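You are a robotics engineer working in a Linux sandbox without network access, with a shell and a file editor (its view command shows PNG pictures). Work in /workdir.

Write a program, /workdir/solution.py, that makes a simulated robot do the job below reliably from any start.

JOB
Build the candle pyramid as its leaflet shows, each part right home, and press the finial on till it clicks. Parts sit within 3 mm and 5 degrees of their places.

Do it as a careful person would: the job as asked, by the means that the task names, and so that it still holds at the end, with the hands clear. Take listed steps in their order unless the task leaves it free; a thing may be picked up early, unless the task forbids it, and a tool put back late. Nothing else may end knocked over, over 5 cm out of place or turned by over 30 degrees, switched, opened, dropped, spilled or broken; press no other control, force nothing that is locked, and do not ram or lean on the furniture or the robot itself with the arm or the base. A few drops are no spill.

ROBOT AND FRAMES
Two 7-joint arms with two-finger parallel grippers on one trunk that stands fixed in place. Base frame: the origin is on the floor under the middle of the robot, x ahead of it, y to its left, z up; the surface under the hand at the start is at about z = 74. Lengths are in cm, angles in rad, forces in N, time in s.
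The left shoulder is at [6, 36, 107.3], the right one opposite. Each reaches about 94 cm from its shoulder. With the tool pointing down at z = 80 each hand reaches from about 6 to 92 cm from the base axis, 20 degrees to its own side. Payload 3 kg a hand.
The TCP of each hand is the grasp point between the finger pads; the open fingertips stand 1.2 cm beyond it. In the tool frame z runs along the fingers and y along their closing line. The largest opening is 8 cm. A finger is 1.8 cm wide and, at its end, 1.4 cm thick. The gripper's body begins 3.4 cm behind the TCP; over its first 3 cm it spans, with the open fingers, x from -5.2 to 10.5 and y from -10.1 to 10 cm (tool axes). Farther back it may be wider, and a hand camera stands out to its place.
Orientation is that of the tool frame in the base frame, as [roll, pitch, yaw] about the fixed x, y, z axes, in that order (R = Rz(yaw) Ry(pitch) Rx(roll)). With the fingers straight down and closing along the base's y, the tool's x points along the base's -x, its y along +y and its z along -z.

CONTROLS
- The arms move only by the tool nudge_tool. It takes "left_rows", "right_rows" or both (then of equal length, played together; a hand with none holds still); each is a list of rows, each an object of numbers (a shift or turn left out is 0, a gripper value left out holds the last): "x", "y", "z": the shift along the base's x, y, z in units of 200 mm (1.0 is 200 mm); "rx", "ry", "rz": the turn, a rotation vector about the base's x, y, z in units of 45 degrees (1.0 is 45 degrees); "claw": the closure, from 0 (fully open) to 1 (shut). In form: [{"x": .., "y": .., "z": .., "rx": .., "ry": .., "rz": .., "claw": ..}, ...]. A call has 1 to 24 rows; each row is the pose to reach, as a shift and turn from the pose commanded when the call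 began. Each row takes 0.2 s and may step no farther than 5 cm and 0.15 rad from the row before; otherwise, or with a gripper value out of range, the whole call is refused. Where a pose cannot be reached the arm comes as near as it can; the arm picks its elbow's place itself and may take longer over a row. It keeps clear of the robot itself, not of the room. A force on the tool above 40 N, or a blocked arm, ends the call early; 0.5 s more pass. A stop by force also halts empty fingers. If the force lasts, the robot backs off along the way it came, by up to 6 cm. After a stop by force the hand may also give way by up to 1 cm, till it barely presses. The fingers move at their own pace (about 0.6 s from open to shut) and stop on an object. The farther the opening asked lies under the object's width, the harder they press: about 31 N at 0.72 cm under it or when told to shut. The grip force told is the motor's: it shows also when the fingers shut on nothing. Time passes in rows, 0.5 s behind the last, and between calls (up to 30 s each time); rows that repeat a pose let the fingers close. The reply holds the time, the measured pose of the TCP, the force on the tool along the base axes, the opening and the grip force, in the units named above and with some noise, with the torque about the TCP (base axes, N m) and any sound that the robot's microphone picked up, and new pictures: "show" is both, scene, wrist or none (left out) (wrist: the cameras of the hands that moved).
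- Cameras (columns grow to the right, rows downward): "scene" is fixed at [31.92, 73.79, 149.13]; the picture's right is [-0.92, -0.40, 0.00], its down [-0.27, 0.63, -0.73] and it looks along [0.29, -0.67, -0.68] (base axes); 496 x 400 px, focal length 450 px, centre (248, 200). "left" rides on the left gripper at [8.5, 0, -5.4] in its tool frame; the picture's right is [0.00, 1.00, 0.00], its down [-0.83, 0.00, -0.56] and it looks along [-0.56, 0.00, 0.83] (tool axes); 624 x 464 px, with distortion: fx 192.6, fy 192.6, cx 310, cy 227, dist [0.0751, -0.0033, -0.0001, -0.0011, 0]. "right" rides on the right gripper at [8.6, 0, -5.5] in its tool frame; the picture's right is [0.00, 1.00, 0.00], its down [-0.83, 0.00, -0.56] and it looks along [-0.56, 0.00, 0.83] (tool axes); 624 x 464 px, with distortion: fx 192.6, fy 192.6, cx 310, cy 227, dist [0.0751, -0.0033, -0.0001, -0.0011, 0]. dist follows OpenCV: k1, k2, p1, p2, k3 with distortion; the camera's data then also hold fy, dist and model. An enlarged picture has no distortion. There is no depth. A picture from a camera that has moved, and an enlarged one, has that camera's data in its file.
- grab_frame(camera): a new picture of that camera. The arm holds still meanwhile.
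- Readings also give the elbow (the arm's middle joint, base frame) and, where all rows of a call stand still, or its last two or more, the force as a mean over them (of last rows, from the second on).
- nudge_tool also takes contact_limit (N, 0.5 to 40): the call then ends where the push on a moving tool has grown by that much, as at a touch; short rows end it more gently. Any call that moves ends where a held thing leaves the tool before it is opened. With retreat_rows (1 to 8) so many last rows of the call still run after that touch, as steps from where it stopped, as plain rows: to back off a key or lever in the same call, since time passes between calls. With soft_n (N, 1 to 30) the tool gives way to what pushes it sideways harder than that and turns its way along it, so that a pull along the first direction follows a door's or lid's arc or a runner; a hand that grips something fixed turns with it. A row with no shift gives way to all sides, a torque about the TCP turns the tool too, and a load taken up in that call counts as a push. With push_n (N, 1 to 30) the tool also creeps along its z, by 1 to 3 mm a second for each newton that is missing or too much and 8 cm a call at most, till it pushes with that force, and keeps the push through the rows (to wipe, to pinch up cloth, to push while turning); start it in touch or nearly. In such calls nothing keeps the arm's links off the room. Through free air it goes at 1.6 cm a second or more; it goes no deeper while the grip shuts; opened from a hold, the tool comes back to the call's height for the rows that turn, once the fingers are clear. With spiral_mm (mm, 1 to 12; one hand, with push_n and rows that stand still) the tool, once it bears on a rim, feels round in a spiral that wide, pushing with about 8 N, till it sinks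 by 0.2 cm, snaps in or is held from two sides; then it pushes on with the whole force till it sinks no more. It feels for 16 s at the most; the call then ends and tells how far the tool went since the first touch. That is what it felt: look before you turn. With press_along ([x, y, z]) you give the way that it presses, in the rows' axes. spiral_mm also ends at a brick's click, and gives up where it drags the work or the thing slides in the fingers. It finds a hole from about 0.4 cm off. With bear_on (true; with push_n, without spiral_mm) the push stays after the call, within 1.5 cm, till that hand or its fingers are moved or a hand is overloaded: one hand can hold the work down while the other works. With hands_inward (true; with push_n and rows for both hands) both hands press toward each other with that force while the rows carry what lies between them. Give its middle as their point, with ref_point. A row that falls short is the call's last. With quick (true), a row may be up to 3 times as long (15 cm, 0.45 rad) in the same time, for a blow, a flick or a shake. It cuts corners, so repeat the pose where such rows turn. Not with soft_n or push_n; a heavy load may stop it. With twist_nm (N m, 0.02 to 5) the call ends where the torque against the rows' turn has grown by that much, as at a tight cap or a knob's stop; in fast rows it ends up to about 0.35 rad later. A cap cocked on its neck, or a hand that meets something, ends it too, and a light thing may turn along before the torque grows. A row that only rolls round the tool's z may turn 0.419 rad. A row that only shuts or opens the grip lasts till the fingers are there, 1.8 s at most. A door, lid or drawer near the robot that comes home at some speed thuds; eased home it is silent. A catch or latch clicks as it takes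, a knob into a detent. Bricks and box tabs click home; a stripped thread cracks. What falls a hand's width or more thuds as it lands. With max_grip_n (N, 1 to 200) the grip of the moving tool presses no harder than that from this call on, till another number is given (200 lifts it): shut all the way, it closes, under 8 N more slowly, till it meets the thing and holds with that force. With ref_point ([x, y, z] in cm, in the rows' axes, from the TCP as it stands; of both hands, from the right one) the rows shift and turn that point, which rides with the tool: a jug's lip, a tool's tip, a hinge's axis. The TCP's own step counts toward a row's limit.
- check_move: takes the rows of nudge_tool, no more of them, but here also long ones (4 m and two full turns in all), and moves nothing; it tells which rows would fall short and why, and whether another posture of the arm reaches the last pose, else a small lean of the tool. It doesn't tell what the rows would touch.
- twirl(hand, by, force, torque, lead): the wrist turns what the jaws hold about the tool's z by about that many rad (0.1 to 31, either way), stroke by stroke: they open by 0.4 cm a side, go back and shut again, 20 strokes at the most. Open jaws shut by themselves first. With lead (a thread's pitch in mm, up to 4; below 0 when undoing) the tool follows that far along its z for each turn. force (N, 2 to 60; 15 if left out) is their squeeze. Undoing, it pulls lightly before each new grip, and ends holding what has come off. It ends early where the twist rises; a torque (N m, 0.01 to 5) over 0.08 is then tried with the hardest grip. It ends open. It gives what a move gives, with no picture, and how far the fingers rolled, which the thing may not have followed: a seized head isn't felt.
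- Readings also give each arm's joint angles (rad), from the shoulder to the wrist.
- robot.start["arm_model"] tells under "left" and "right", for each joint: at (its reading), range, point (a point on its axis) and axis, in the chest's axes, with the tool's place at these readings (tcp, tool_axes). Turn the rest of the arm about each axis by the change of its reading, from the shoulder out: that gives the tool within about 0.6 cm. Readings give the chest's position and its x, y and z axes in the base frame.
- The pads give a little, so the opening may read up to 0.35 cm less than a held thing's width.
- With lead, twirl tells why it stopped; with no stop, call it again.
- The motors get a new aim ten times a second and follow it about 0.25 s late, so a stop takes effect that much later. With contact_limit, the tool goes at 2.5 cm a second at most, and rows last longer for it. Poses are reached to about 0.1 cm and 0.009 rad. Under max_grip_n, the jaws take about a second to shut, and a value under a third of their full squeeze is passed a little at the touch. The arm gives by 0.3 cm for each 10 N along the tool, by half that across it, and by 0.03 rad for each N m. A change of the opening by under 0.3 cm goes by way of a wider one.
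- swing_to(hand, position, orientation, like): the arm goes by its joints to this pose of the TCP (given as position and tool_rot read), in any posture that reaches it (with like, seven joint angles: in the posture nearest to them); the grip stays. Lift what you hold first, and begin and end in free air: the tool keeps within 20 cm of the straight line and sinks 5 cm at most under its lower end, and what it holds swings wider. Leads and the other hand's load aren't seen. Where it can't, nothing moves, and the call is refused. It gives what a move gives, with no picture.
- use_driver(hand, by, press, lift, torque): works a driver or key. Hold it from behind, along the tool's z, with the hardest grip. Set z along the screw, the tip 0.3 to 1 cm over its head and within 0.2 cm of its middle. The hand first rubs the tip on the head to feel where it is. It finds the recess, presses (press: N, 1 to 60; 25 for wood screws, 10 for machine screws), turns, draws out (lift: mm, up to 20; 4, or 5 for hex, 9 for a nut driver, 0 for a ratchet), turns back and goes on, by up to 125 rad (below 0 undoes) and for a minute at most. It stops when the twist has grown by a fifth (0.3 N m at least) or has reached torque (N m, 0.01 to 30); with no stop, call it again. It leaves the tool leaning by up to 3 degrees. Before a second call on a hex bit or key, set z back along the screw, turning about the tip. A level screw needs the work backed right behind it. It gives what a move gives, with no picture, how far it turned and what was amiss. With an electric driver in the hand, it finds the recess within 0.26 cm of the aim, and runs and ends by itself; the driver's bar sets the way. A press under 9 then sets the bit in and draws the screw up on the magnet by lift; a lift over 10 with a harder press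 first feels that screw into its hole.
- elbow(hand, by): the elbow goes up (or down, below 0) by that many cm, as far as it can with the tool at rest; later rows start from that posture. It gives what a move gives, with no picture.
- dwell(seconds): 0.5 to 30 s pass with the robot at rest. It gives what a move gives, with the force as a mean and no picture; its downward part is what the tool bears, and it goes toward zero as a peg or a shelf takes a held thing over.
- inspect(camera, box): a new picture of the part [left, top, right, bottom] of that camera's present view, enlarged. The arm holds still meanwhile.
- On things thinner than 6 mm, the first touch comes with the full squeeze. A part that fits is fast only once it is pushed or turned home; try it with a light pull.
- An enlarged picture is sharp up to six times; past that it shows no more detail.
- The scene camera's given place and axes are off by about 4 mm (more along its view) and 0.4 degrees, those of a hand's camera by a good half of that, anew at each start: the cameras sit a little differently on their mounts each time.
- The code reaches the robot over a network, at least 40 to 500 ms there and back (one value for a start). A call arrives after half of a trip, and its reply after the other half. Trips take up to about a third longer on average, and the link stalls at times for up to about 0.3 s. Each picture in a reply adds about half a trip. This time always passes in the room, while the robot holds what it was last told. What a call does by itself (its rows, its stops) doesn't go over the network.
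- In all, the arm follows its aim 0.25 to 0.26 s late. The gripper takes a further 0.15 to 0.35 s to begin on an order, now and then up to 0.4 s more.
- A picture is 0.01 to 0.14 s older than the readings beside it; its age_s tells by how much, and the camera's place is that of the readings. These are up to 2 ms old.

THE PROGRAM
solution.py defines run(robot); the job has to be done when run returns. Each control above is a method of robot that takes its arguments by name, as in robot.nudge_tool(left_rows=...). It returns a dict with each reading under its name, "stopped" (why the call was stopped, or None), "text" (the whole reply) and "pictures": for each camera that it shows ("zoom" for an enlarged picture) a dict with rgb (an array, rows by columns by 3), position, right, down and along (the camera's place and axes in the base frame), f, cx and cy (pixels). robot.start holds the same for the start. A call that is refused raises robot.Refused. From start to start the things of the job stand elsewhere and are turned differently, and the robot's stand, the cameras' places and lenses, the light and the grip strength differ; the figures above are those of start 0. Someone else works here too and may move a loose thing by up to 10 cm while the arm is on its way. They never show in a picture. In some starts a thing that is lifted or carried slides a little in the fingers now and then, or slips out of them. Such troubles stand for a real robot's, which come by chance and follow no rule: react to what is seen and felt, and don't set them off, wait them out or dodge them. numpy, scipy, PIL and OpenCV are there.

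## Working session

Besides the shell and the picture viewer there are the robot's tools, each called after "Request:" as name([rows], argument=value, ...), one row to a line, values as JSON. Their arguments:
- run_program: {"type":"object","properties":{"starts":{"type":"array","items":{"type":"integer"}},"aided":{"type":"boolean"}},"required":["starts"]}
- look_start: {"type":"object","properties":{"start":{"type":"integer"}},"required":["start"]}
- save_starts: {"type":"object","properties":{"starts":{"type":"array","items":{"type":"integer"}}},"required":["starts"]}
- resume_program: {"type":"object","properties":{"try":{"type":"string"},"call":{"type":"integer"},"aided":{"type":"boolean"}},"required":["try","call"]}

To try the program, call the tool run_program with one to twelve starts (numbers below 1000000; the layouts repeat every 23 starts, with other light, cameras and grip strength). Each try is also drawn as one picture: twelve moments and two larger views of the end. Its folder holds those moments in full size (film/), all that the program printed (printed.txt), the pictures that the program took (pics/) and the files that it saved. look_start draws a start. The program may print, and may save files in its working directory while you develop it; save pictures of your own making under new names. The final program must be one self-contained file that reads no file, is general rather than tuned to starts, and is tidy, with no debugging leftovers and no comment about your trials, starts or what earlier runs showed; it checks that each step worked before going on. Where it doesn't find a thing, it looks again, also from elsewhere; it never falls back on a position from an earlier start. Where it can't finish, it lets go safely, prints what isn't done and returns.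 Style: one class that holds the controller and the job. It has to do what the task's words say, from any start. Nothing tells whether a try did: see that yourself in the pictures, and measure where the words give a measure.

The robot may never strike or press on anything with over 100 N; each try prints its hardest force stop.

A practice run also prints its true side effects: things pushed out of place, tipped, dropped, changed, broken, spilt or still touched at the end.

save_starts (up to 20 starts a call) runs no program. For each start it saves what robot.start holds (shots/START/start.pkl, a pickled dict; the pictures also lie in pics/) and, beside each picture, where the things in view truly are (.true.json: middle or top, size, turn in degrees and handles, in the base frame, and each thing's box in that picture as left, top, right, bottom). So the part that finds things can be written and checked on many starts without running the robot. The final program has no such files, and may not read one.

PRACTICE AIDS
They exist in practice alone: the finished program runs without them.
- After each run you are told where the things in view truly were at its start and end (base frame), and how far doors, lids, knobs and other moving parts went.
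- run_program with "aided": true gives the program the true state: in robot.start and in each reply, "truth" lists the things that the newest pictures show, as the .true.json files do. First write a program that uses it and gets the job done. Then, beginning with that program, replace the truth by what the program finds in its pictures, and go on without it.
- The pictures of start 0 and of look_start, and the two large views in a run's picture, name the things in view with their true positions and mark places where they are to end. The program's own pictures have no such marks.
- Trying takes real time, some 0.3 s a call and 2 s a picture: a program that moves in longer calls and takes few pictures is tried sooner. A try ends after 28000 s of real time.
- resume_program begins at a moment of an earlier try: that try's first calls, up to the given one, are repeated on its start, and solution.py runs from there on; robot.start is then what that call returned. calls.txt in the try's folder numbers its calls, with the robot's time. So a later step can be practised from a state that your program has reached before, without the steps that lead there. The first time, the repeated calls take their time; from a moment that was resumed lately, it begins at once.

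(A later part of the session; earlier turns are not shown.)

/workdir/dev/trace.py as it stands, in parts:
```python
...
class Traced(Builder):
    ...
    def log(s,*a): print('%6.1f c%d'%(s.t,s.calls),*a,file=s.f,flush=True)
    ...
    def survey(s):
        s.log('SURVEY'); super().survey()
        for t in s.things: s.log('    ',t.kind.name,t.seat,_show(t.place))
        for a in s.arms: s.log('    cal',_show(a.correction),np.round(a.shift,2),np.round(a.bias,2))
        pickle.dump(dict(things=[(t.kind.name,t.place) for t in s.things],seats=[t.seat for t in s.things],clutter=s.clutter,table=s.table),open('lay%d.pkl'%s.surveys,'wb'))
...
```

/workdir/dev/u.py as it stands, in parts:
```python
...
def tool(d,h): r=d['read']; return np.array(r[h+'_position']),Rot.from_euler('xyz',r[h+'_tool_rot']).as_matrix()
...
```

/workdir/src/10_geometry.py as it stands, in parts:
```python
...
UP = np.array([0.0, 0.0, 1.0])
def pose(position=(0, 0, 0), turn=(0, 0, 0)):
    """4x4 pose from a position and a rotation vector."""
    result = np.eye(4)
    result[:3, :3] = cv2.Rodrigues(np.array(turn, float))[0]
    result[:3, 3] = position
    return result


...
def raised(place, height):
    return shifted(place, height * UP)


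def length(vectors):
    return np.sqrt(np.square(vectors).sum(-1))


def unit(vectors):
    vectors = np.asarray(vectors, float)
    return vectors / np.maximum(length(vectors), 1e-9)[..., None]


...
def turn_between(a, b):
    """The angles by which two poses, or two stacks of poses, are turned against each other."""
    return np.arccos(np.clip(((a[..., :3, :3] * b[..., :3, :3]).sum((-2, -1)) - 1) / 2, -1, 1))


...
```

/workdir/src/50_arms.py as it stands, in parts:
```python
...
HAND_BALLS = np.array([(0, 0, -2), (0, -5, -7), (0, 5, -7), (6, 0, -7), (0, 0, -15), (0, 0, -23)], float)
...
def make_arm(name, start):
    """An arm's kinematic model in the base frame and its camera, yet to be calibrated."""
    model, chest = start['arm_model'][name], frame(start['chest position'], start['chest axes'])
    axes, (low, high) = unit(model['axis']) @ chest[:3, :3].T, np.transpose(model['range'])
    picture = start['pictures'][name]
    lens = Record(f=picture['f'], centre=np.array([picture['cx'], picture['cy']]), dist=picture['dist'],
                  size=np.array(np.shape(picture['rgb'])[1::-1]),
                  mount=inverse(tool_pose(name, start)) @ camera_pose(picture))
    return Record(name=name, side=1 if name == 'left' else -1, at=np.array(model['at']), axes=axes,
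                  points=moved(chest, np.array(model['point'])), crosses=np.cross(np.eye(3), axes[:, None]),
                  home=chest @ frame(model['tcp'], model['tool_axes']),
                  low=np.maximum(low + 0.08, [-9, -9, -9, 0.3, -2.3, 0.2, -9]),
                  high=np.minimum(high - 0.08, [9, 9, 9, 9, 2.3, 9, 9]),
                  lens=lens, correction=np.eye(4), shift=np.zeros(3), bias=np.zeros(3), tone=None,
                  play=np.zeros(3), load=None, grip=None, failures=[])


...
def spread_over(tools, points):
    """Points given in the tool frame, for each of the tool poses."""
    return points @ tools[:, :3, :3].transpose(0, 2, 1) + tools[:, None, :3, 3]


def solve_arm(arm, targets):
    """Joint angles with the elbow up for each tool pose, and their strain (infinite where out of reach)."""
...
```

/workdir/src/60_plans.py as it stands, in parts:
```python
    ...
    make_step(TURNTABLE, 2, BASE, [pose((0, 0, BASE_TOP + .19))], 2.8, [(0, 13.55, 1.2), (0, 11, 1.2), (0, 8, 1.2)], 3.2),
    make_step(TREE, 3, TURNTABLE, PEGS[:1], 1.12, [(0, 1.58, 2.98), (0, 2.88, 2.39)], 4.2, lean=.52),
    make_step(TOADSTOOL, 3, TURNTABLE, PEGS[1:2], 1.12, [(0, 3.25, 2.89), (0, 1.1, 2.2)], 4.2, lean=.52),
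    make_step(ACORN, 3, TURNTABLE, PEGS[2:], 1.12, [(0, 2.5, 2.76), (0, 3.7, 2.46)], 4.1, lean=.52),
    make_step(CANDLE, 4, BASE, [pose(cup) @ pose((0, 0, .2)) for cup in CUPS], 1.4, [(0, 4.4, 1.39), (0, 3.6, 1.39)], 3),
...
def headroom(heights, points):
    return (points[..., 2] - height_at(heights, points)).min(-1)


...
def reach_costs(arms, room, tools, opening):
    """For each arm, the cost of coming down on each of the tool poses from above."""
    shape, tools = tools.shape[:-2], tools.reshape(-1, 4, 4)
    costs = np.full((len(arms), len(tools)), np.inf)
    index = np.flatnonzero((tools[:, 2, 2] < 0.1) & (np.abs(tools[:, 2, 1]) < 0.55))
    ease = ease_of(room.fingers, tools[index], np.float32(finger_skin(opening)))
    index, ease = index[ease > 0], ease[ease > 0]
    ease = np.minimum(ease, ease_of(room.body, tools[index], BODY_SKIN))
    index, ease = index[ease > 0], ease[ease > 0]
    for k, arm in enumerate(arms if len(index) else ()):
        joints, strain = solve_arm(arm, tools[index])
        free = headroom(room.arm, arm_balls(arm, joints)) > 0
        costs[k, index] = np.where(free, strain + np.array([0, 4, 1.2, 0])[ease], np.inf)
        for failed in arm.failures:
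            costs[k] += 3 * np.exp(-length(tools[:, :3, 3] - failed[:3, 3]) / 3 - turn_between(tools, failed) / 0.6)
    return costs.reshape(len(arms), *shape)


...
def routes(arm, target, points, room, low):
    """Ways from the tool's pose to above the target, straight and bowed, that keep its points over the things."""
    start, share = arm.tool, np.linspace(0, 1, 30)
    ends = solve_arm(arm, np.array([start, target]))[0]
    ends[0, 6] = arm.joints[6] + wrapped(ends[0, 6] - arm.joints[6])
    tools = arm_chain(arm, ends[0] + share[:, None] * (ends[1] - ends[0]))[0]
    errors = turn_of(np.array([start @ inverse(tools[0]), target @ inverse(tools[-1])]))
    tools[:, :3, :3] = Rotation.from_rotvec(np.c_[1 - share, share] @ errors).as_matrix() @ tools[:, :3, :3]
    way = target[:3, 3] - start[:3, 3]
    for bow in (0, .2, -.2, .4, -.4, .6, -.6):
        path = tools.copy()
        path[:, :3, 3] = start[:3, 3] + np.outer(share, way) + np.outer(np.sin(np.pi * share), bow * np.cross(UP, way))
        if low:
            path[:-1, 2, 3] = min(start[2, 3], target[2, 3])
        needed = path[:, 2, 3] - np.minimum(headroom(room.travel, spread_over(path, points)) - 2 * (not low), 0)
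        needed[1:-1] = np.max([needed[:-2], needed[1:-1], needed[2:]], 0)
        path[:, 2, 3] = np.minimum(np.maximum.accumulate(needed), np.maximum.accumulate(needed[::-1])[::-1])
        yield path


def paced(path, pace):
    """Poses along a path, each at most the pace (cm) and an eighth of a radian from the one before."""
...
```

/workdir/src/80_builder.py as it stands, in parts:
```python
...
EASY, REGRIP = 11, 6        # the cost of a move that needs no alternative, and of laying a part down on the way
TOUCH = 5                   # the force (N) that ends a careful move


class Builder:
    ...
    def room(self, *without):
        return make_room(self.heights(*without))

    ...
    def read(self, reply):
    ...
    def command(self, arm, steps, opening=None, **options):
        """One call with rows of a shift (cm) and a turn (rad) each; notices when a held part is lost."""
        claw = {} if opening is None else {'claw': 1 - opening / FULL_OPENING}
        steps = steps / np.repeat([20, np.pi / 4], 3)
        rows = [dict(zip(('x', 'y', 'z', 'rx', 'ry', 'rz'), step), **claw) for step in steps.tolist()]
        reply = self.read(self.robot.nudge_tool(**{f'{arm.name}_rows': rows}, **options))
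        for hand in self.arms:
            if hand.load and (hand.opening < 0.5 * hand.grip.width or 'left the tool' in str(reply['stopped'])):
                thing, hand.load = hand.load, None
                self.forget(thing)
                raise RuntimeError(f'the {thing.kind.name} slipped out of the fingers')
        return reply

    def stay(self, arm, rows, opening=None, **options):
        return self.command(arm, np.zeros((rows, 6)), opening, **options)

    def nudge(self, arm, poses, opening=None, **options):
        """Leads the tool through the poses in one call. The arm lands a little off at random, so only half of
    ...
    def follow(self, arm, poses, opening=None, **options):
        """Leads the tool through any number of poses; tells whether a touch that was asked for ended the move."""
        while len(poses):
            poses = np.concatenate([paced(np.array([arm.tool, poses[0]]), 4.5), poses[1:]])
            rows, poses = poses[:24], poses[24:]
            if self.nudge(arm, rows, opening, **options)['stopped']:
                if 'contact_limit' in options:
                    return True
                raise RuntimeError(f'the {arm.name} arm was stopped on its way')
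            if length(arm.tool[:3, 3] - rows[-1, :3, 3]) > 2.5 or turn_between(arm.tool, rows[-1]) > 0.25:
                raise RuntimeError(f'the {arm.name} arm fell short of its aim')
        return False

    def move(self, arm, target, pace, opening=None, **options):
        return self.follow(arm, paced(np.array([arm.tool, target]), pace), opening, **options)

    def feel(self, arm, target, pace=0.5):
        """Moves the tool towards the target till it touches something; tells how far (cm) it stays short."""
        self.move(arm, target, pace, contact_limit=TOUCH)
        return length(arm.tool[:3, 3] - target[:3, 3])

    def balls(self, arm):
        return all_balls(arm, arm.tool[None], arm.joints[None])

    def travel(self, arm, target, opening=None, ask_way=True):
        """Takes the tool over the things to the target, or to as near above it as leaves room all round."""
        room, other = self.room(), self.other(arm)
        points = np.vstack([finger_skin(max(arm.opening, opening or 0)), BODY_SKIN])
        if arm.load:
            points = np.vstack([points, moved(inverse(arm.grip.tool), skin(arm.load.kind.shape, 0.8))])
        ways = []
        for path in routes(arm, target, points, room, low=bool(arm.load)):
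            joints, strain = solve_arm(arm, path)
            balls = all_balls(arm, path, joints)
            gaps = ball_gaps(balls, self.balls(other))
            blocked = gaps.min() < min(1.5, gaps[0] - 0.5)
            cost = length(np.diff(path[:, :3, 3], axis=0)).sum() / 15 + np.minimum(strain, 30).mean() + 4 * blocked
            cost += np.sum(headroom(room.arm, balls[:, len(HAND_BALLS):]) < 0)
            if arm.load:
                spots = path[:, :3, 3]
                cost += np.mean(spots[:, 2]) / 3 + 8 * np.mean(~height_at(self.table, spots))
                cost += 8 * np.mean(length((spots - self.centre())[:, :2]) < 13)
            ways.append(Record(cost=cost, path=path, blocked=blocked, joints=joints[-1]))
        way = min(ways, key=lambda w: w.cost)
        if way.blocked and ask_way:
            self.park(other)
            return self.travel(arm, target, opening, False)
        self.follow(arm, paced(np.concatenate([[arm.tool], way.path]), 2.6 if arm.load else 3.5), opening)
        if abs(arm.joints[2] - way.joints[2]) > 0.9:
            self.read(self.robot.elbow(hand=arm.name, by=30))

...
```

```bash
cd /workdir && cat src/84_moves.py src/86_job.py; cat dev/trace.py dev/build.sh dev/lg.sh dev/mock.py dev/load.py
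```

```text
    # ------------------------------------------------------------ choosing the next move
    def free_seats(self, kind):
        return [seat for seat in range(len(kind.seats)) if all(thing.seat != seat for thing in self.all_of(kind))]

    def best_move(self, thing, room, places, onward=0.0, seats=None):
        """The cheapest arm and grip to take the part to one of the places, each with the cost that is still to
        come there; a held part keeps its grip."""
        kind, holder = thing.kind, self.holder(thing)
        arms, grips = ([holder], [holder.grip]) if holder else (self.arms, grips_of(kind))
        best = Record(cost=np.inf)
        for first in range(0, len(grips) if len(places) else 0, 8):
            chunk = grips[first:first + 8]
            if chunk[0].cost + 1.5 > best.cost:
                break
            takes, taken = np.zeros((2, 1, 1, 1), int) if holder else handling(arms, room, kind, [thing.place], chunk)
            if np.isfinite(takes).any():
                puts, put = handling(arms, room, kind, places, chunk, seats is not None)
                costs = takes + puts + np.reshape(onward, (-1, 1)) + [grip.cost for grip in chunk]
                a, p, g = np.unravel_index(costs.argmin(), costs.shape)
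                if costs[a, p, g] < best.cost:
                    best = Record(cost=costs[a, p, g], thing=thing, arm=arms[a], grip=chunk[g], seat=seats and seats[p],
                                  aspect=kind.aspects[taken[a, 0, g]], goal=places[p] @ kind.aspects[put[a, p, g]])
        return best

    def move_home(self, thing):
        seats = self.free_seats(thing.kind)
        places = [self.carrier(thing.kind).place @ thing.kind.seats[seat] for seat in seats]
        return Record(**vars(self.best_move(thing, self.room(thing), places, seats=seats)), aside=False)

    def move_aside(self, thing, due=False):
        """A move to an open spot; for a part that is due, to where another grip can take it home."""
        kind, heights = thing.kind, self.heights(thing)
        room, places = make_room(heights), resting_places(kind, heights, self.table, self.centre())
        if not places:
            return Record(cost=np.inf)
        grips = [grip for grip in grips_of(kind) if grip.cost < 3.5]
        regrips = handling(self.arms, room, kind, places, grips)[0] + [grip.cost for grip in grips]
        onward = np.array([[3 * abs(grip.tool[2, 0]) for grip in grips]])
        if due:
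            seats = [self.carrier(kind).place @ kind.seats[seat] for seat in self.free_seats(kind)]
            onward = handling(self.arms, room, kind, seats, grips, True)[0].min(1)
        for _ in range(3):
            values = REGRIP + (regrips + onward[:, None]).min((0, 2))
            onward = np.minimum(onward, (regrips + values[:, None]).min(1))
        return Record(**vars(self.best_move(thing, room, places, values)), aside=not due)

    def can_take(self, thing, without=(), extra=()):
        """Whether a hand can come down on the part and lift it, were some things gone and some bodies added."""
        kind = thing.kind
        heights = np.maximum(self.heights(thing, *without), height_map(extra, self.ground))
        own = height_map([(kind.shape, thing.place)], 0)
        if np.sum((own > 0) & (heights > own + 1)) > 40:
            return False
        room, grips = make_room(heights), grips_of(kind)
        return any(handling(self.arms, room, kind, [thing.place], grips[first:first + 8])[0].min() < np.inf
                   for first in range(0, len(grips), 8))

    def clearing(self, thing):
        """A move that takes the part out of the way or, if it is shut in, one of the parts that shut it in."""
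        middle = moved(thing.place, thing.kind.shape.middle)
        near = [t for t in self.all_of(*STEPS) if t is not thing and (t.seat is None or t.kind is VANE)]
        near.sort(key=lambda t: length((moved(t.place, t.kind.shape.hull) - middle)[:, :2]).min())
        for count, blocker in enumerate([thing, *near[:5]]):
            if self.can_take(thing, near[:count]):
                return self.move_aside(blocker)
        return Record(cost=np.inf)

    def next_move(self, kinds):
        """The next move towards seating a part of those kinds; the parts nearest to the pyramid go first."""
        def distance(thing):
            return length((moved(thing.place, thing.kind.mark) - self.centre())[:2])

        held = [arm.load for arm in self.arms if arm.load]
        things = held or sorted(self.loose(*kinds), key=distance)
        if not things:
            raise RuntimeError(f'no {kinds[0].name} is in sight')
        if held and (held[0].aside or held[0].kind.number != kinds[0].number):
            return self.move_aside(held[0])
        best = Record(cost=np.inf)
        for plan, thing in itertools.product((self.move_home, lambda t: self.move_aside(t, due=True)), things):
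            if best.cost > EASY and (held or self.can_take(thing)):
                best = min(best, plan(thing), key=lambda move: move.cost)
        if held:
            return best
        if best.cost == np.inf:
            return min((self.clearing(thing) for thing in things), key=lambda move: move.cost)
        loose = self.loose(*STEPS)
        for thing in loose if best.seat is not None else ():
            if thing is not best.thing and distance(thing) < 27:
                if not self.can_take(thing, loose, [(best.thing.kind.shape, best.goal)]):
                    clearing = self.clearing(thing)
                    if clearing.cost < np.inf:
                        return clearing
        return best

    # ------------------------------------------------------------ handling the parts
    def fetch(self, move):
        """Picks the part up, unless it proves to lie elsewhere than planned."""
        arm, thing, kind = move.arm, move.thing, move.thing.kind
        planned, hold = thing.place, move.aspect @ move.grip.tool
        self.travel(arm, raised(planned @ hold, 7), kind.opening)
        for height, pace in (3, 0.5), (0, 0.3):
            self.must_refit(thing, [self.snap(arm, moved(thing.place, kind.shape.middle), kind.shape.radius + 1)])
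            tool = thing.place @ hold
            if length((tool - planned @ hold)[:3, 3]) > 0.8 or turn_between(tool, planned @ hold) > 0.3:
                return
            self.feel(arm, raised(tool, arm.tool[2, 3] - tool[2, 3]))
            if self.feel(arm, raised(tool, height), pace) > 0.6:
                arm.failures.append(tool)
                raise RuntimeError(f'something is in the way of the {kind.name}')
        self.stay(arm, 2, 0)
        if not -0.4 < arm.opening - move.grip.width < 0.55:
            arm.failures.append(tool)
            self.stay(arm, 2, kind.opening)
            raise RuntimeError(f'the fingers did not get a good hold of the {kind.name}')
        wedged = kind is VANE and arm.opening > move.grip.width + 0.12
        hold = (hold if kind.key or wedged else move.grip.tool) @ pose(moved(inverse(tool), arm.tool[:3, 3]) * (1, 0, 1))
        arm.load, arm.grip, thing.seat, thing.aside = thing, Record(tool=hold, width=move.grip.width), None, move.aside
        self.move(arm, raised(arm.tool, 3.5), 0.7)
        self.must_refit(thing, [self.snap(arm, moved(thing.place, kind.shape.middle), kind.shape.radius + 1)])

    def let_go(self, arm):
        thing, arm.load = arm.load, None
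        self.stay(arm, 2, thing.kind.opening)
        self.feel(arm, raised(arm.tool, 5))

    def bring(self, arm, place, pace=0.5, play=0.02):
        """Moves the held part towards the place till it touches; turns it only if it is off by more than the play."""
        if turn_between(place, arm.load.place) < play:
            place = shifted(arm.load.place, (place - arm.load.place)[:3, 3])
        return self.feel(arm, place @ arm.grip.tool, pace)

    def lay_down(self, move):
        arm, thing = move.arm, move.thing
        self.travel(arm, raised(move.goal @ arm.grip.tool, 3))
        if self.bring(arm, raised(move.goal, 1.5)) > 0.5:
            raise RuntimeError(f'something is in the way of the {thing.kind.name}')
        self.bring(arm, raised(move.goal, -1), 0.2)
        self.let_go(arm)
        self.must_refit(thing, [self.snap(arm, moved(thing.place, thing.kind.shape.middle), thing.kind.shape.radius + 2)])

    def watch(self, arm, goal):
        """Brings the other hand's camera to where it sees the held part go into its seat."""
        kind, tool = arm.load.kind, goal @ arm.grip.tool
        tools = np.array([arm.tool, raised(tool, kind.depth + 5), tool])
        hover = raised(goal, kind.depth + 0.5)
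        sights = np.vstack([moved(place, polar(1.3, np.arange(6) * np.pi / 3, 0.3)) for place in (goal, hover)])
        bodies = self.bodies(arm.load) + hand_bodies(hover @ arm.grip.tool, arm.opening)
        self.take_post(self.other(arm), hover[:3, 3], [(tool @ arm.lens.mount)[:3, 3]],
                       all_balls(arm, tools, solve_arm(arm, tools)[0]), sights, bodies)

    def height_over(self, arm, goal):
        return moved(inverse(goal), arm.load.place[:3, 3])[2]

    def insert(self, arm, seat):
        """Measures the held part and its seat together and lowers the part in; tells whether it went in."""
        thing, kind = arm.load, arm.load.kind
        carrier = self.carrier(kind)

        def goal(height=0.0):
            return seated_pose(kind, carrier.place @ seat, thing.place) @ pose(height * UP)

        for attempt in range(5):
            if self.bring(arm, goal(kind.depth + 0.6)) > 1:
                return False
            views = self.snap_both(goal(kind.depth + 0.5)[:3, 3], min(kind.shape.radius, 5) + 1)
            self.must_refit(carrier, views, goal())
            self.must_refit(thing, views)
            self.bring(arm, goal(kind.depth + 0.35))
            self.bring(arm, goal(-0.3), 0.14, np.inf)
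            if attempt and self.height_over(arm, goal()) > min(kind.depth - 0.45, 0.8):
                self.stay(arm, 4, push_n=8, spiral_mm=3, press_along=(-goal()[:3, 2]).tolist())
                self.bring(arm, goal(-0.3), 0.14, np.inf)
            if self.height_over(arm, goal()) < min(kind.depth - 0.45, 0.8):
                return True
            self.feel(arm, raised(arm.tool, kind.depth + 0.4 - self.height_over(arm, goal())))
        return False

    def press(self, arm, goal):
        """Presses the finial on, harder and harder till it clicks."""
        for force in 10, 18, 28:
            if not self.clicks:
                self.stay(arm, 8, push_n=force, press_along=(-goal[:3, 2]).tolist())

    def seat(self, move):
        """Carries the held part to its seat, sets it in, and looks whether it sits right home."""
        arm, thing, kind = move.arm, move.thing, move.thing.kind
        carrier = self.carrier(kind)
        seat = inverse(carrier.place) @ move.goal
        self.travel(arm, raised(move.goal @ arm.grip.tool, kind.depth + 3.5))
        self.watch(arm, move.goal)
        self.must_refit(thing, self.snap_both(moved(thing.place, kind.shape.middle), kind.shape.radius + 1))
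        self.must_refit(carrier, self.snap_both(moved(carrier.place, carrier.kind.shape.middle),
                                                carrier.kind.shape.radius + 1))
        goal = seated_pose(kind, carrier.place @ seat, thing.place)
        if length((goal - move.goal)[:3, 3]) > 1 or turn_between(goal, thing.place) > 0.25:
            return
        self.bring(arm, raised(goal, thing.place[2, 3] - goal[2, 3]))
        self.clicks = 0
        if not self.insert(arm, seat):
            arm.failures.append(goal @ arm.grip.tool)
            raise RuntimeError(f'the {kind.name} would not go in')
        if kind is FINIAL:
            self.press(arm, goal)
        elif self.height_over(arm, carrier.place @ seat) > 0.2:
            self.stay(arm, 8, push_n=8, soft_n=2, press_along=(-goal[:3, 2]).tolist())
        self.let_go(arm)
        views = self.snap_both(moved(goal, kind.shape.middle), kind.shape.radius + 2)
        self.must_refit(carrier, views, goal)
        self.relocate(thing, seated_pose(kind, carrier.place @ seat, thing.place))
        if kind.key:
            self.find_spin(thing, views)
        self.must_refit(thing, views)
        self.note_seat(thing)

    # ------------------------------------------------------------ the job
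    def due(self):
        """The kinds of part that aren't all home, in the leaflet's order."""
        return [kind for kind in STEPS if self.free_seats(kind)]

    def advance(self):
        due = self.due()
        move = self.next_move([kind for kind in due if kind.number == due[0].number])
        if move.cost == np.inf:
            raise RuntimeError(f'no grip brings the {due[0].name} home')
        if not move.arm.load:
            self.fetch(move)
        elif move.seat is None:
            self.lay_down(move)
        else:
            self.seat(move)

    def build(self):
        """Goes through the steps; after a setback it looks the table over and carries on from what it finds."""
        setbacks, moves = 0, 0
        while setbacks < 14 and moves < 120:
            try:
                for arm in self.arms:
                    self.feel(arm, raised(arm.tool, 4))
                self.survey()
                while self.due() and moves < 120:
                    moves += 1
                    self.advance()
                break
            except (RuntimeError, self.robot.Refused) as trouble:
                setbacks += 1
                print(f'Setback: {trouble}')
        self.finish()

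    def finish(self):
        """Lays down what is still held, takes the hands clear and says what is left undone."""
        for arm in self.arms:
            try:
                move = self.move_aside(arm.load) if arm.load else None
                if move and move.cost < np.inf:
                    self.lay_down(move)
                self.park(arm)
            except (RuntimeError, self.robot.Refused) as trouble:
                print(f'While taking the hands clear: {trouble}')
        undone = ', '.join(kind.name for kind in self.due())
        print(f'Not done: {undone}.' if undone else 'The pyramid is built.')


def run(robot):
    Builder(robot).build()


import pickle, time, traceback
def _show(T): return '(%.2f %.2f %.2f | %.1f %.1f %.1f)'%(*T[:3,3],*np.degrees(Rotation.from_matrix(T[:3,:3]).as_euler('xyz')))
_judged=judged_fit; _FITS=[]
def judged_fit(*a,**k):
    f=_judged(*a,**k); _FITS.append(f); return f
class Traced(Builder):
    def __init__(s,robot):
        s.f=open('log.txt','w'); s.d=open('fits.pkl','wb'); s.t=0; s.n=0; s.calls=0; s.fits=0; s.brief=[]; s.quiet=False; super().__init__(robot)
    def log(s,*a): print('%6.1f c%d'%(s.t,s.calls),*a,file=s.f,flush=True)
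    def read(s,r):
        s.t=r['t']; s.calls+=r is not s.robot.start; return super().read(r)
    def command(s,arm,steps,opening=None,**o):
        rob=s.robot; s.last=None
        class Spy:
            def nudge_tool(_,**k): s.last=rob.nudge_tool(**k); return s.last
            def __getattr__(_,n): return getattr(rob,n)
        s.robot=Spy()
        try: return super().command(arm,steps,opening,**o)
        finally:
            s.robot=rob; r=s.last
            if r:
                extra=[l[:200] for l in r['text'].split('\n') if l.strip() and not l.startswith(('left_','right_','chest','t:','left joints','right joints'))]
                extra=['TOUCH'+l[14:18] if 'as much as was asked' in l else l for l in extra]
                if extra or (o and set(o)!={'contact_limit'}) or opening==0: s.log('   cmd',arm.name[0],len(steps),o,_show(arm.tool),'F',r[arm.name+'_force'],'w',arm.opening,*extra)
    def snap(s,*a):
        v=super().snap(*a); v.index=s.n; s.n+=1; s.calls+=1; return v
    def state(s): return dict(things=[(t.kind.name,t.place,t.seat) for t in s.things],ground=s.ground,arms=[dict(tool=a.tool,opening=a.opening,joints=a.joints,tone=a.tone,correction=a.correction,shift=a.shift,bias=a.bias,load=[k for k,t in enumerate(s.things) if t is a.load],grip=a.grip and (a.grip.tool,a.grip.width)) for a in s.arms])
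    def dump(s,what,views,**k):
        pickle.dump(dict(what=what,t=s.t,**s.state(),views=[dict(index=v.index,arm=v.arm.name,place=v.place,given=v.given,reading=v.reading,f=v.f,centre=v.centre,hands=[(0 if h is FINGER else 1 if h is PALM else 2,p) for h,p in v.hands]) for v in views],**k),s.d); s.d.flush(); s.fits+=1
    def refit(s,thing,views,about=None):
        s.dump('refit',views,thing=[k for k,t in enumerate(s.things) if t is thing][0],about=about); old=thing.place; _FITS.clear(); ok=super().refit(thing,views,about)
        s.log('  fit#%d'%(s.fits-1),thing.kind.name,'held' if s.holder(thing) else 'loose' if thing.seat is None else 'seated','OK' if ok else 'FAILED',['%.2f/%.2f'%(f.score,f.quality) for f in _FITS],np.round(_FITS[0].qualities,2),'d',np.round(thing.place[:3,3]-old[:3,3],2),np.round(np.degrees(turn_of(thing.place@inverse(old))),1),_show(thing.place))
        return ok
    def take_stock(s,views):
        s.dump('stock',views); super().take_stock(views); s.log('stock#%d'%(s.fits-1),'missing',[k.name for k in (BASE,VANE_TRAY,CANDLE_TRAY,LEAFLET,*STEPS) if s.missing(k)])
    def survey(s):
        s.log('SURVEY'); super().survey()
        for t in s.things: s.log('    ',t.kind.name,t.seat,_show(t.place))
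        for a in s.arms: s.log('    cal',_show(a.correction),np.round(a.shift,2),np.round(a.bias,2))
        pickle.dump(dict(things=[(t.kind.name,t.place) for t in s.things],seats=[t.seat for t in s.things],clutter=s.clutter,table=s.table),open('lay%d.pkl'%s.surveys,'wb'))
    def act(s,name,m):
        s.log(name.upper(),m.thing.kind.name,m.arm.name,'cost %.1f'%m.cost,'seat',m.seat,'aside' if m.aside else '','grip',_show(m.grip.tool),'goal',_show(m.goal),'cpu %.0f'%time.process_time())
        try: getattr(Builder,name)(s,m)
        except Exception as e: s.log('TROUBLE',repr(e)); raise
    def fetch(s,m): s.act('fetch',m)
    def seat(s,m): s.act('seat',m)
    def lay_down(s,m): s.act('lay_down',m)
    def note_seat(s,thing,*a):
        old=thing.place; super().note_seat(thing,*a)
        if not a: s.log('  NOTE',thing.kind.name,thing.seat,'off',np.round(old[:3,3]-thing.place[:3,3],2),'%.1f deg'%np.degrees(turn_between(old,thing.place)))
    def bring(s,arm,place,*a):
        r=super().bring(arm,place,*a)
        s.log('   bring',a,'rest',np.round((arm.load.place-place)[:3,3],2),'%.1f deg'%np.degrees(turn_between(arm.load.place,place))); return r
    def take_post(s,arm,point,*a):
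        ok=super().take_post(arm,point,*a); s.log('   post',arm.name,ok,np.round((arm.tool@arm.lens.mount)[:3,3]-point),np.round(arm.joints,1)); return ok
    def travel(s,arm,target,*a,**k):
        super().travel(arm,target,*a,**k); s.log('   travel',arm.name,_show(arm.tool),np.round(arm.joints,1),'planned',np.round(solve_arm(arm,arm.tool[None])[0][0],1))
def run(robot):
    b=Traced(robot)
    try: b.build()
    except Exception: print(traceback.format_exc()[-400:]); b.log(traceback.format_exc())
    print('t %.0f cpu %.0f'%(b.t,time.process_time()))
#!/bin/bash
# build.sh [dev-tail ...] : concatenates src (and dev tails) into solution.py
cd /workdir; cat src/*.py "$@" > solution.py; python -c "import ast;ast.parse(open('solution.py').read())" && wc -l solution.py
#!/bin/bash
# lg.sh RUN_START from_t to_t : log without survey listings
d=$(ls -d /workdir/runs/${1%_*}_start${1#*_}); awk -v a=$2 -v b=$3 '$1>=a && $1<=b' $d/log.txt | grep -v '^ *[0-9.]* c[0-9]*      [a-z]' | cut -c1-${4:-210}
exec(open('/workdir/dev/load.py').read())
KINDS={k.name:k for k in [BASE,VANE_TRAY,CANDLE_TRAY,LEAFLET]+STEPS}
class Fake:
    Refused=ValueError
    def __init__(s,st):
        s.start=pickle.load(open(f'/workdir/shots/{st}/start.pkl','rb')); s.r=dict(s.start); s.arms={h:make_arm(h,s.start) for h in('left','right')}; s.t=0; s.width=1; s.bad=0; s.b=None
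    def nudge_tool(s,left_rows=None,right_rows=None,**k):
        h='left' if left_rows else 'right'; rows=left_rows or right_rows; T=tool_pose(h,s.r); last=T; assert len(rows)<=24; Ns=[]
        for r in rows:
            N=shifted(T,20*np.array([r['x'],r['y'],r['z']]),np.pi/4*np.array([r['rx'],r['ry'],r['rz']])); assert length(N[:3,3]-last[:3,3])<=5 and turn_between(N,last)<=.15; last=N; Ns.append(N)
        q,c=solve_arm(s.arms[h],np.array(Ns)); s.bad+=np.isinf(c).sum()
        s.t+=.2*len(rows)+.8
        if 'claw' in r: s.r[h+'_width']=8*(1-r['claw']) or s.width
        s.r[h+'_position']=N[:3,3]; s.r[h+'_tool_rot']=Rotation.from_matrix(N[:3,:3]).as_euler('xyz'); s.r[h+'_joint angles']=q[-1]; s.r['stopped']=None; s.r['text']=''; return s.r
    def elbow(s,**k): return s.r
class Mock(Builder):
    def best_move(s,thing,room,places,*a,**k):
        m=super().best_move(thing,room,places,*a,**k)
        if m.cost<np.inf: m.stage=min(places,key=lambda p:length((p-m.goal)[:3,3])+3*min(turn_between(p@thing.kind.aspects,m.goal)+.01*thing.kind.aspect_costs))
        return m
    def survey(s):
        if not s.things:
            d=pickle.load(open(f'/workdir/dev/lay{s.st}.pkl','rb')); s.things=[Record(kind=KINDS[n],place=p,seat=None,aside=False) for n,p in d['things']]; s.clutter=d['clutter']; s.table=d['table']; s.out=[]
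        else: raise SystemError
    def snap(s,*a): return None
    def refit(s,t,*a):
        if s.holder(t): s.relocate(t,t.place)
        return True
    def find_spin(s,*a): pass
    def fetch(s,m):
        s.robot.width=m.grip.width-.05+.4*(m.thing.kind is VANE and turn_between(m.aspect,np.eye(4))>.4); s.out.append('%s%s%s%.0f'%(m.thing.kind.name[:3],m.arm.name[0].upper(),'*' if m.aside else '~' if m.seat is None else '',m.cost)); super().fetch(m)
    def lay_down(s,m): super().lay_down(m); s.out[-1]+='v'; m.thing.place=m.stage; assert len(s.out)<34
    def take_post(s,*a):
        ok=super().take_post(*a)
        if not ok: s.out[-1]+='?'
        return ok
    def park(s,a): s.out[-1]+='p'; super().park(a)
if __name__=='__main__':
  for st in map(int,sys.argv[1:]):
    t=time.process_time(); b=Mock(Fake(st)); b.st=st
    try: b.build()
    except (SystemError,AssertionError): pass
    print(st,'cpu %.0f sim %.0f bad %d'%(time.process_time()-t,b.robot.t,b.robot.bad),*b.out,flush=True)
import glob,pickle,time,sys,os
_src=''.join(open(_f).read() for _f in sorted(glob.glob('/workdir/src/*.py'))); _f='/tmp/all_%d.py'%(hash(_src)%1); open(_f,'w').write(_src); exec(compile(_src,_f,'exec'))
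np.set_printoptions(suppress=True,precision=2,linewidth=170)
def P(x,y,z,yaw=0,roll=0,pitch=0):
    T=np.eye(4);T[:3,3]=x,y,z;T[:3,:3]=Rotation.from_euler('xyz',np.radians([roll,pitch,yaw])).as_matrix();return T
def show(T): return '(%.2f %.2f %.2f | %.1f %.1f %.1f)'%(*T[:3,3],*np.degrees(Rotation.from_matrix(T[:3,:3]).as_euler('xyz')))
def draw(v,bodies,s=1,others=(),colour=(255,255,0),im=None):
    if im is None: im=np.ascontiguousarray(cv2.resize(v.image[:,:,::-1],None,fx=s,fy=s,interpolation=cv2.INTER_CUBIC))
    for shape,place in bodies:
        i=outline_points(shape,place,v.place[:3,3],[*others,*v.hands],700); u,_=pixels_of(v,moved(place,shape.edges[i,0]))
        for a in (u+.5)*s-.5:
            if abs(a).max()<5000: cv2.circle(im,(int(a[0]*16),int(a[1]*16)),11,colour,-1,cv2.LINE_AA,4)
    return im
def sheet(ims,cols,f='/tmp/a.png',w=468):
    o=[]
    for im in ims:
        h=int(w*464/624); s=min(w/im.shape[1],h/im.shape[0]); im=cv2.resize(im,None,fx=s,fy=s,interpolation=cv2.INTER_AREA if s<1 else cv2.INTER_CUBIC); c=np.zeros((h,w,3),np.uint8); c[:im.shape[0],:im.shape[1]]=im[:h,:w]; o.append(c)
    while len(o)%cols:o.append(o[0]*0)
    cv2.imwrite(f,np.vstack([np.hstack(o[i:i+cols]) for i in range(0,len(o),cols)]))
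```

```bash
cd /workdir && dev/lg.sh 016_1 60 150 230; echo ------; tail -30 runs/016_start14/log.txt | cut -c1-230; cat runs/016_start14/printed.txt
```

```text
  66.0 c29    travel left (63.33 39.27 95.81 | 179.7 0.2 69.2) [-0.4  0.2  0.4  2.1 -0.1  0.8 -1.9] planned [-0.   0.2 -0.   2.1  0.   0.8 -2. ]
  66.0 c30   fit#25 turntable loose OK ['0.62/0.64'] [0.64] d [-0.02  0.07 -0.06] [-0.1  0.4  1. ] (63.40 39.28 74.77 | -0.1 0.2 55.3)
  69.6 c33   fit#26 turntable loose OK ['0.62/0.64'] [0.64] d [0.01 0.   0.01] [ 0.2 -0.1  0.1] (63.41 39.28 74.78 | -0.0 -0.1 55.4)
  74.9 c36    cmd l 2 {} (63.35 39.24 88.70 | 179.7 -0.4 70.4) F [0.3, -1.0, 0.0] w 1.08
  76.8 c38   fit#27 turntable held OK ['0.58/0.61'] [0.61] d [-0.06 -0.03  0.03] [-0.3  0.4 -0.1] (63.46 39.39 78.31 | -0.1 -0.0 55.3)
  76.8 c38 SEAT turntable left cost 0.0 seat 0  grip (-0.10 -0.02 13.89 | 179.8 -0.4 15.1) goal (67.17 9.61 76.30 | -0.0 0.0 -136.2) cpu 24
  81.2 c39    travel right (46.07 -42.17 105.86 | -179.8 0.1 179.9) [-0.4 -0.4  0.3  2.5  0.1  1.  -0.3] planned [-0.1 -0.4 -0.1  2.5 -0.   1.  -0.1]
  89.6 c41    travel left (67.26 9.60 96.54 | 179.3 -0.4 -120.9) [-0.1  0.5  0.6  1.7 -0.3  1.   1.6] planned [ 0.4  0.5  0.   1.7 -0.   1.   1.4]
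  89.6 c41    travel left (67.26 9.60 96.54 | 179.3 -0.4 -120.9) [-0.1  0.5  0.6  1.7 -0.3  1.   1.6] planned [ 0.4  0.5  0.   1.7 -0.   1.   1.4]
  94.6 c42    travel right (76.22 -12.08 96.75 | 179.6 64.8 -67.7) [-0.2  1.1  0.6  1.   0.6  1.5 -1.9] planned [-0.   1.   0.2  1.   0.9  1.6 -2. ]
  94.6 c42    post right True [ 12. -30.  12.] [-0.2  1.1  0.6  1.   0.6  1.5 -1.9]
  94.6 c44   fit#28 turntable held OK ['0.60/0.62'] [0.65 0.6 ] d [-0.03 -0.14  0.05] [-0.  -0.1 -0.3] (67.03 9.43 82.64 | -0.3 -0.3 -136.4)
  94.6 c46   fit#29 base loose OK ['0.57/0.66'] [0.66 0.66] d [-0.01  0.03 -0.  ] [ 0.  0. -0.] (67.16 9.63 73.92 | 0.0 -0.0 88.7)
  96.6 c47    bring () rest [ 0.03 -0.07  0.05] 0.3 deg
  98.5 c48    bring () rest [-0.02 -0.01  0.18] 0.3 deg
  98.5 c50   fit#30 base loose OK ['0.55/0.70'] [0.76 0.66] d [ 0.   -0.02  0.03] [-0.1 -0.  -0. ] (67.16 9.62 73.95 | 0.0 0.0 88.7)
  98.5 c50   fit#31 turntable held OK ['0.59/0.60'] [0.64 0.56] d [-0.01 -0.   -0.05] [ 0.1  0.1 -0. ] (67.13 9.62 79.83 | -0.4 -0.2 -136.4)
 100.0 c51    bring () rest [-0.02 -0.02  0.05] 0.4 deg
 106.8 c53    cmd l 2 {'contact_limit': 5} (67.42 9.88 90.22 | 179.3 -0.6 -121.0) F [-0.5, -0.2, 0.0] w 1.08 TOUCH 2 (
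 106.8 c53    bring (0.14, inf) rest [0.04 0.04 0.31] 0.6 deg
 111.1 c57   fit#32 base loose OK ['0.59/0.68'] [0.69 0.66] d [-0.    0.   -0.01] [ 0.  0. -0.] (67.16 9.62 73.94 | 0.0 0.0 88.7)
 111.1 c57   fit#33 turntable loose OK ['0.65/0.67'] [0.72 0.62] d [-0.01  0.    0.03] [-0.2 -0.  -0.1] (67.15 9.63 76.35 | 0.1 -0.1 -136.5)
 111.1 c57   NOTE turntable 0 off [-0.01  0.    0.03] 0.2 deg
 111.1 c57 FETCH acorn left cost 2.9 seat 0  grip (-0.46 0.00 4.29 | 180.0 38.0 180.0) goal (66.23 13.51 77.09 | -0.0 -0.0 -121.5) cpu 28
 122.6 c60    travel left (52.43 10.75 94.62 | 179.9 38.0 63.7) [-0.6  0.3  0.9  2.2  0.5  0.9 -2.1] planned [ 0.3  0.2  0.   2.2  0.8  1.  -2.2]
 122.6 c61   fit#34 acorn loose OK ['0.56/0.61'] [0.61] d [-0.02 -0.   -0.04] [-0.   0.1  0.3] (52.30 10.27 73.92 | -0.1 -0.0 19.0)
 130.4 c65   fit#35 acorn loose OK ['0.53/0.60'] [0.6] d [-0.    0.04  0.01] [-0.9  0.5  3.1] (52.30 10.31 73.93 | -0.8 0.8 22.0)
 135.7 c68    cmd l 2 {} (52.46 10.87 78.37 | 179.4 39.2 66.4) F [0.5, 0.5, 2.0] w 2.44
 137.1 c69    cmd l 6 {} (52.36 10.69 79.57 | 179.4 39.3 66.4) F [1.3, 0.3, -0.4] w 0.0 stopped in row 4 (left hand): the held thing left the tool; the commanded pose is now the measured one
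 137.1 c69 TROUBLE RuntimeError('the acorn slipped out of the fingers')
 139.5 c70    cmd l 9 {'contact_limit': 5} (52.25 10.72 83.55 | 179.4 39.2 66.5) F [-0.1, -0.1, -0.5] w 0.0 heard: thud, thud, thud
 142.0 c71 SURVEY
 145.0 c72    travel left (51.34 19.80 106.91 | -179.7 -0.0 128.8) [-0.5 -0.3  0.8  2.3  0.2  1.1 -0.7] planned [ 0.3 -0.2  0.   2.3  0.   1.  -0.6]
 147.9 c74    travel left (77.55 17.21 106.96 | 179.8 0.1 128.0) [-0.1  0.8  0.7  1.1 -0.5  1.4 -0.5] planned [ 0.2  0.7  0.   1.1 -0.   1.4 -0.6]
------
 285.5 c141      pillar None (69.55 24.44 75.07 | 0.1 -0.0 1.5)
 285.5 c141      bridge bar None (60.52 -39.78 74.66 | 0.3 -3.9 83.5)
 285.5 c141      vane None (61.94 -13.83 76.80 | -1.0 3.2 -91.0)
 285.5 c141      vane None (67.11 -13.94 76.80 | -1.9 3.3 -90.9)
 285.5 c141      vane None (49.72 -0.34 75.21 | -36.1 7.4 104.8)
 285.5 c141      vane None (45.65 -28.69 75.19 | -36.5 7.4 84.1)
 285.5 c141      vane None (79.74 6.20 75.23 | -36.8 7.5 43.2)
 285.5 c141      vane None (74.14 -18.08 76.09 | -37.0 7.3 -83.2)
 285.5 c141      hub None (76.91 -37.11 74.73 | 13.7 6.7 -30.0)
 285.5 c141      toadstool 0 (68.07 1.47 77.17 | 0.0 -0.1 135.0)
 285.5 c141      acorn 0 (68.01 8.40 77.17 | -0.1 -0.0 -152.5)
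 285.5 c141      finial None (50.39 -16.72 74.91 | -1.3 -0.4 -0.8)
 285.5 c141     cal (0.17 0.11 0.25 | -0.0 0.0 0.0) [0. 0. 0.] [ 0.03 -0.08  0.05]
 285.5 c141     cal (0.02 0.10 -0.01 | 0.0 0.2 0.1) [-0.   -0.11  0.05] [-0.01  0.01 -0.01]
 294.7 c143 SURVEY
 298.6 c144    travel left (56.70 12.36 107.07 | 179.8 0.4 -128.3) [ 0.3  0.   0.2  2.  -0.   1.1  1.3] planned [ 0.4  0.   0.1  2.  -0.   1.1  1.3]
 302.2 c146    cmd l 9 {} (80.16 12.20 107.01 | -179.7 -0.1 -128.6) F [0.7, -0.3, 0.2] w 7.95 left hand out of reach, approached as far as the arm can: row 9 (row 9: the arm is stretched; short by 3.0 cm and 0.0 rad)
 303.6 c147    cmd l 9 {'contact_limit': 5} (80.02 12.23 107.82 | -179.6 0.0 -128.6) F [0.2, -0.5, 0.0] w 7.95 left hand out of reach, approached as far as the arm can: row 3 (row 3: the arm is stretched; short by 0.5 cm and 0.0 r
 305.0 c148    cmd l 9 {'contact_limit': 5} (79.86 12.26 108.58 | -179.4 0.0 -128.6) F [-0.6, 0.4, 1.0] w 7.95 left hand out of reach, approached as far as the arm can: row 3 (row 3: the arm is stretched; short by 0.5 cm and 0.0 r
 306.1 c149    cmd l 9 {'contact_limit': 5} (79.75 12.42 109.09 | -179.4 0.0 -128.6) F [-0.5, -0.2, 0.1] w 7.95 left hand out of reach, approached as far as the arm can: row 2 (row 2: the arm is stretched; short by 0.5 cm and 0.0 
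 307.5 c150    cmd l 9 {'contact_limit': 5} (79.57 12.44 109.92 | -179.2 0.1 -128.6) F [1.0, -0.3, 0.6] w 7.95 left hand out of reach, approached as far as the arm can: row 3 (row 3: the arm is stretched; short by 0.5 cm and 0.0 r
 309.0 c151    cmd l 9 {'contact_limit': 5} (79.34 12.50 110.71 | -179.0 0.2 -128.6) F [-0.2, 1.0, -0.8] w 7.95 left hand out of reach, approached as far as the arm can: row 3 (row 3: the arm is stretched; short by 0.6 cm and 0.0 
 310.4 c152    cmd l 9 {'contact_limit': 5} (79.09 12.54 111.52 | -179.0 0.2 -128.6) F [-0.1, 0.3, -0.4] w 7.95 left hand out of reach, approached as far as the arm can: row 3 (row 3: the arm is stretched; short by 0.5 cm and 0.0 
 311.6 c153    cmd l 9 {'contact_limit': 5} (78.98 12.58 111.90 | -179.0 0.2 -128.6) F [-1.0, 0.5, 0.2] w 7.95 left hand out of reach, approached as far as the arm can: row 2 (row 2: the arm is stretched; short by 0.5 cm and 0.0 r
 312.7 c154    cmd l 9 {'contact_limit': 5} (78.85 12.63 112.31 | -178.9 0.3 -128.6) F [0.6, -0.2, 0.2] w 7.95 left hand out of reach, approached as far as the arm can: row 2 (row 2: the arm is stretched; short by 0.5 cm and 0.0 r
 314.2 c155    cmd l 9 {'contact_limit': 5} (78.68 12.68 113.12 | -178.7 0.4 -128.6) F [-0.2, 0.2, 0.7] w 7.95 left hand out of reach, approached as far as the arm can: row 3 (row 3: the arm is stretched; short by 0.6 cm and 0.0 r
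 315.4 c156    cmd l 9 {'contact_limit': 5} (78.50 12.73 113.58 | -178.7 0.4 -128.6) F [0.4, -0.3, 0.0] w 7.95 left hand out of reach, approached as far as the arm can: row 2 (row 2: the arm is stretched; short by 0.5 cm and 0.0 r
 316.5 c157    cmd l 9 {'contact_limit': 5} (78.30 12.82 113.88 | -178.6 0.4 -128.6) F [-0.3, 0.0, -0.8] w 7.95 left hand out of reach, approached as far as the arm can: row 2 (row 2: the arm is stretched; short by 0.5 cm and 0.0 
 320.3 c158    travel left (46.12 42.03 106.04 | -179.7 -0.2 179.7) [ 0.  -0.4 -0.2  2.5 -0.1  1.  -0.1] planned [-0.1 -0.4 -0.   2.5 -0.   1.  -0.1]
 322.9 c159    travel right (45.94 -41.91 106.07 | -179.9 -0.2 -180.0) [-0.3 -0.4  0.1  2.5  0.1  1.  -0.2] planned [-0.1 -0.4 -0.1  2.5 -0.   1.  -0.1]
Setback: the fingers did not get a good hold of the fir tree
Setback: no fir tree is in sight
Setback: the left arm fell short of its aim
Setback: the left arm fell short of its aim
Setback: the left arm fell short of its aim
Setback: the left arm fell short of its aim
Setback: the left arm fell short of its aim
Setback: the left arm fell short of its aim
Setback: the left arm fell short of its aim
Setback: the left arm fell short of its aim
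Setback: the left arm fell short of its aim
Setback: the left arm fell short of its aim
Setback: the left arm fell short of its aim
Setback: the left arm fell short of its aim
Not done: fir tree, candle, pillar, bridge bar, hub, vane, finial.
t 323 cpu 44
```

```bash
cd /workdir && python - <<'E'
import re
def sub(f,a,b,n=1):
    s=open('src/'+f).read(); assert s.count(a)>=1,(f,a); open('src/'+f,'w').write(s.replace(a,b,n))
sub('60_plans.py',"[(0, 1.58, 2.98), (0, 2.88, 2.39)]","[(0, 1.58, 2.98)]")
sub('60_plans.py',"[(0, 2.5, 2.76), (0, 3.7, 2.46)]","[(0, 2.45, 2.76)]")
sub('50_arms.py',"[-9, -9, -9, 0.3, -2.3, 0.2, -9]","[-9, -9, -9, 0.62, -2.3, 0.2, -9]")
s=open('src/50_arms.py').read().rstrip('\n')
s+='''


def within_reach(arm, tools):
    """The tool poses, with those that are too far away drawn in towards the shoulder."""
    tools, far = tools.copy(), np.arange(len(tools))
    for _ in range(10):
        joints, strain = solve_arm(arm, tools[far])
        far = far[np.isinf(strain) & (joints[:, 3] < arm.low[3] + 0.15)]
        if not len(far):
            break
        tools[far, :2, 3] -= 1.5 * unit(tools[far, :2, 3] - arm.points[1, :2])
    return tools


'''
open('src/50_arms.py','w').write(s)
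sub('60_plans.py','''        joints, strain = solve_arm(arm, tools[index])
        free =''','''        joints, strain = solve_arm(arm, tools[index])
        high = np.isfinite(strain) & (joints[:, 3] < 1.2)
        strain[high] = np.maximum(strain[high], solve_arm(arm, pose(7 * UP) @ tools[index[high]])[1])
        free =''')
sub('60_plans.py','''        path[:, 2, 3] = np.minimum(np.maximum.accumulate(needed), np.maximum.accumulate(needed[::-1])[::-1])
        yield path''','''        path[:, 2, 3] = np.minimum(np.maximum.accumulate(needed), np.maximum.accumulate(needed[::-1])[::-1])
        yield within_reach(arm, path)''')
sub('80_builder.py','''            cost += np.sum(headroom(room.arm, balls[:, len(HAND_BALLS):]) < 0)
''','''            cost += np.sum(headroom(room.arm, balls[:, len(HAND_BALLS):]) < 0)
            cost += np.sum(headroom(room.travel, spread_over(path, points)) < -1)
''')
sub('80_builder.py','''        while len(poses):
            poses = np.concatenate([paced(np.array([arm.tool, poses[0]]), 4.5), poses[1:]])
            rows, poses = poses[:24], poses[24:]
            if self.nudge(arm, rows, opening, **options)['stopped']:
                if 'contact_limit' in options:
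                    return True
                raise RuntimeError(f'the {arm.name} arm was stopped on its way')
            if length(arm.tool[:3, 3] - rows[-1, :3, 3]) > 2.5 or turn_between(arm.tool, rows[-1]) > 0.25:
                raise RuntimeError(f'the {arm.name} arm fell short of its aim')
        return False
''','''        skip = 1
        while len(poses):
            poses = np.concatenate([paced(np.array([arm.tool, poses[0]]), 4.5), poses[1:]])
            rows = poses[:24]
            if self.nudge(arm, rows, opening, **options)['stopped']:
                if 'contact_limit' in options:
                    return True
                raise RuntimeError(f'the {arm.name} arm was stopped on its way')
            misses = length(rows[:, :3, 3] - arm.tool[:3, 3]) + 10 * turn_between(rows, arm.tool)
            if misses[-1] < 2.5:
                poses = poses[24:]
            elif skip > 4:
                raise RuntimeError(f'the {arm.name} arm fell short of its aim')
            else:
                poses, skip = poses[min(misses.argmin() + 1 + skip, len(poses) - 1):], 2 * skip
        return False
''')
sub('80_builder.py',"hand.opening < 0.5 * hand.grip.width or","reply[f'{hand.name}_gripper_force'] < 3 or")
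sub('80_builder.py',"TOUCH = 5                   # the force (N) that ends a careful move\n","TOUCH = 5                   # the force (N) that ends a careful move\nSQUEEZE = 0.55              # by how much (cm) the opening asked of the jaws lies under a held part's width\n")
sub('86_job.py',"""        self.stay(arm, 2, 0)
        if not -0.4 <""","""        self.stay(arm, 2, move.grip.width - SQUEEZE)
        if not -0.4 <""")
sub('86_job.py',"""                for arm in self.arms:
                    self.feel(arm, raised(arm.tool, 4))
                self.survey()""","""                for arm in self.arms:
                    if arm.tool[2, 3] < self.ground + 24:
                        self.feel(arm, within_reach(arm, raised(arm.tool, 4)[None])[0])
                self.survey()""")
s=open('dev/trace.py').read()
s=s.replace("or opening==0: s.log(","or (opening and len(steps)==2 and not steps.any()): s.log(").replace("'w',arm.opening,*extra","'w',arm.opening,r[arm.name+'_gripper_force'],*extra")
open('dev/trace.py','w').write(s)
s=open('dev/mock.py').read()
s=s.replace("s.r[h+'_width']=8*(1-r['claw']) or s.width","s.r[h+'_width']=max(8*(1-r['claw']),s.width); s.r[h+'_gripper_force']=20")
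open('dev/mock.py','w').write(s)
E
for k in 1; do cp runs/016_start$k/lay1.pkl dev/lay$k.pkl; done; ls dev/*.pkl; export OMP_NUM_THREADS=1; time python dev/mock.py 0 1 13 14
```

```text
dev/lay0.pkl
dev/lay1.pkl
dev/lay12.pkl
dev/lay13.pkl
dev/lay14.pkl
dev/lay15.pkl
dev/lay16.pkl
dev/lay17.pkl
dev/lay18.pkl
dev/lay19.pkl
dev/lay20.pkl
dev/lay21.pkl
dev/lay22.pkl
The pyramid is built.
0 cpu 37 sim 859 bad 0 turL0 acoR2p toaL2 firL12 canL0p canL0 canL0p canL1 pilL0 pilL0 vanL*26v briR2 hubR0 finR*17v vanR2 vanR5 vanL1p vanR4p vanL2p vanL~19v vanR3p finR3pp
The pyramid is built.
1 cpu 25 sim 771 bad 7 turL0 acoL3 toaR2p firL8p canL1 canL0p canL0 canL1 pilL0p pilL0 briR2p hubR1 vanR2 vanR2 vanL2p vanR3p vanL3p vanL4p finR0ppp
The pyramid is built.
13 cpu 32 sim 798 bad 36 turL0 firL6 toaL6 acoR2p canL0p canL0 canL0 canL4p pilR0p pilL0p briR1p vanR*21pv hubR1 vanR2 vanR2 vanR2 vanL8p vanL3 vanL3 finR0ppp
The pyramid is built.
14 cpu 28 sim 774 bad 0 turL0 acoR3p toaL2 firL8 canL1 canL0 canL0 canL0 pilL0 pilL0p briR0p hubR0 vanR4 vanL4p vanR3p vanR2 vanR3 vanL4p finL0ppp
real	2m4.365s
user	2m3.714s
sys	0m0.375s
```

```bash
cd /workdir && dev/build.sh dev/trace.py
```

```text
1859 solution.py
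```

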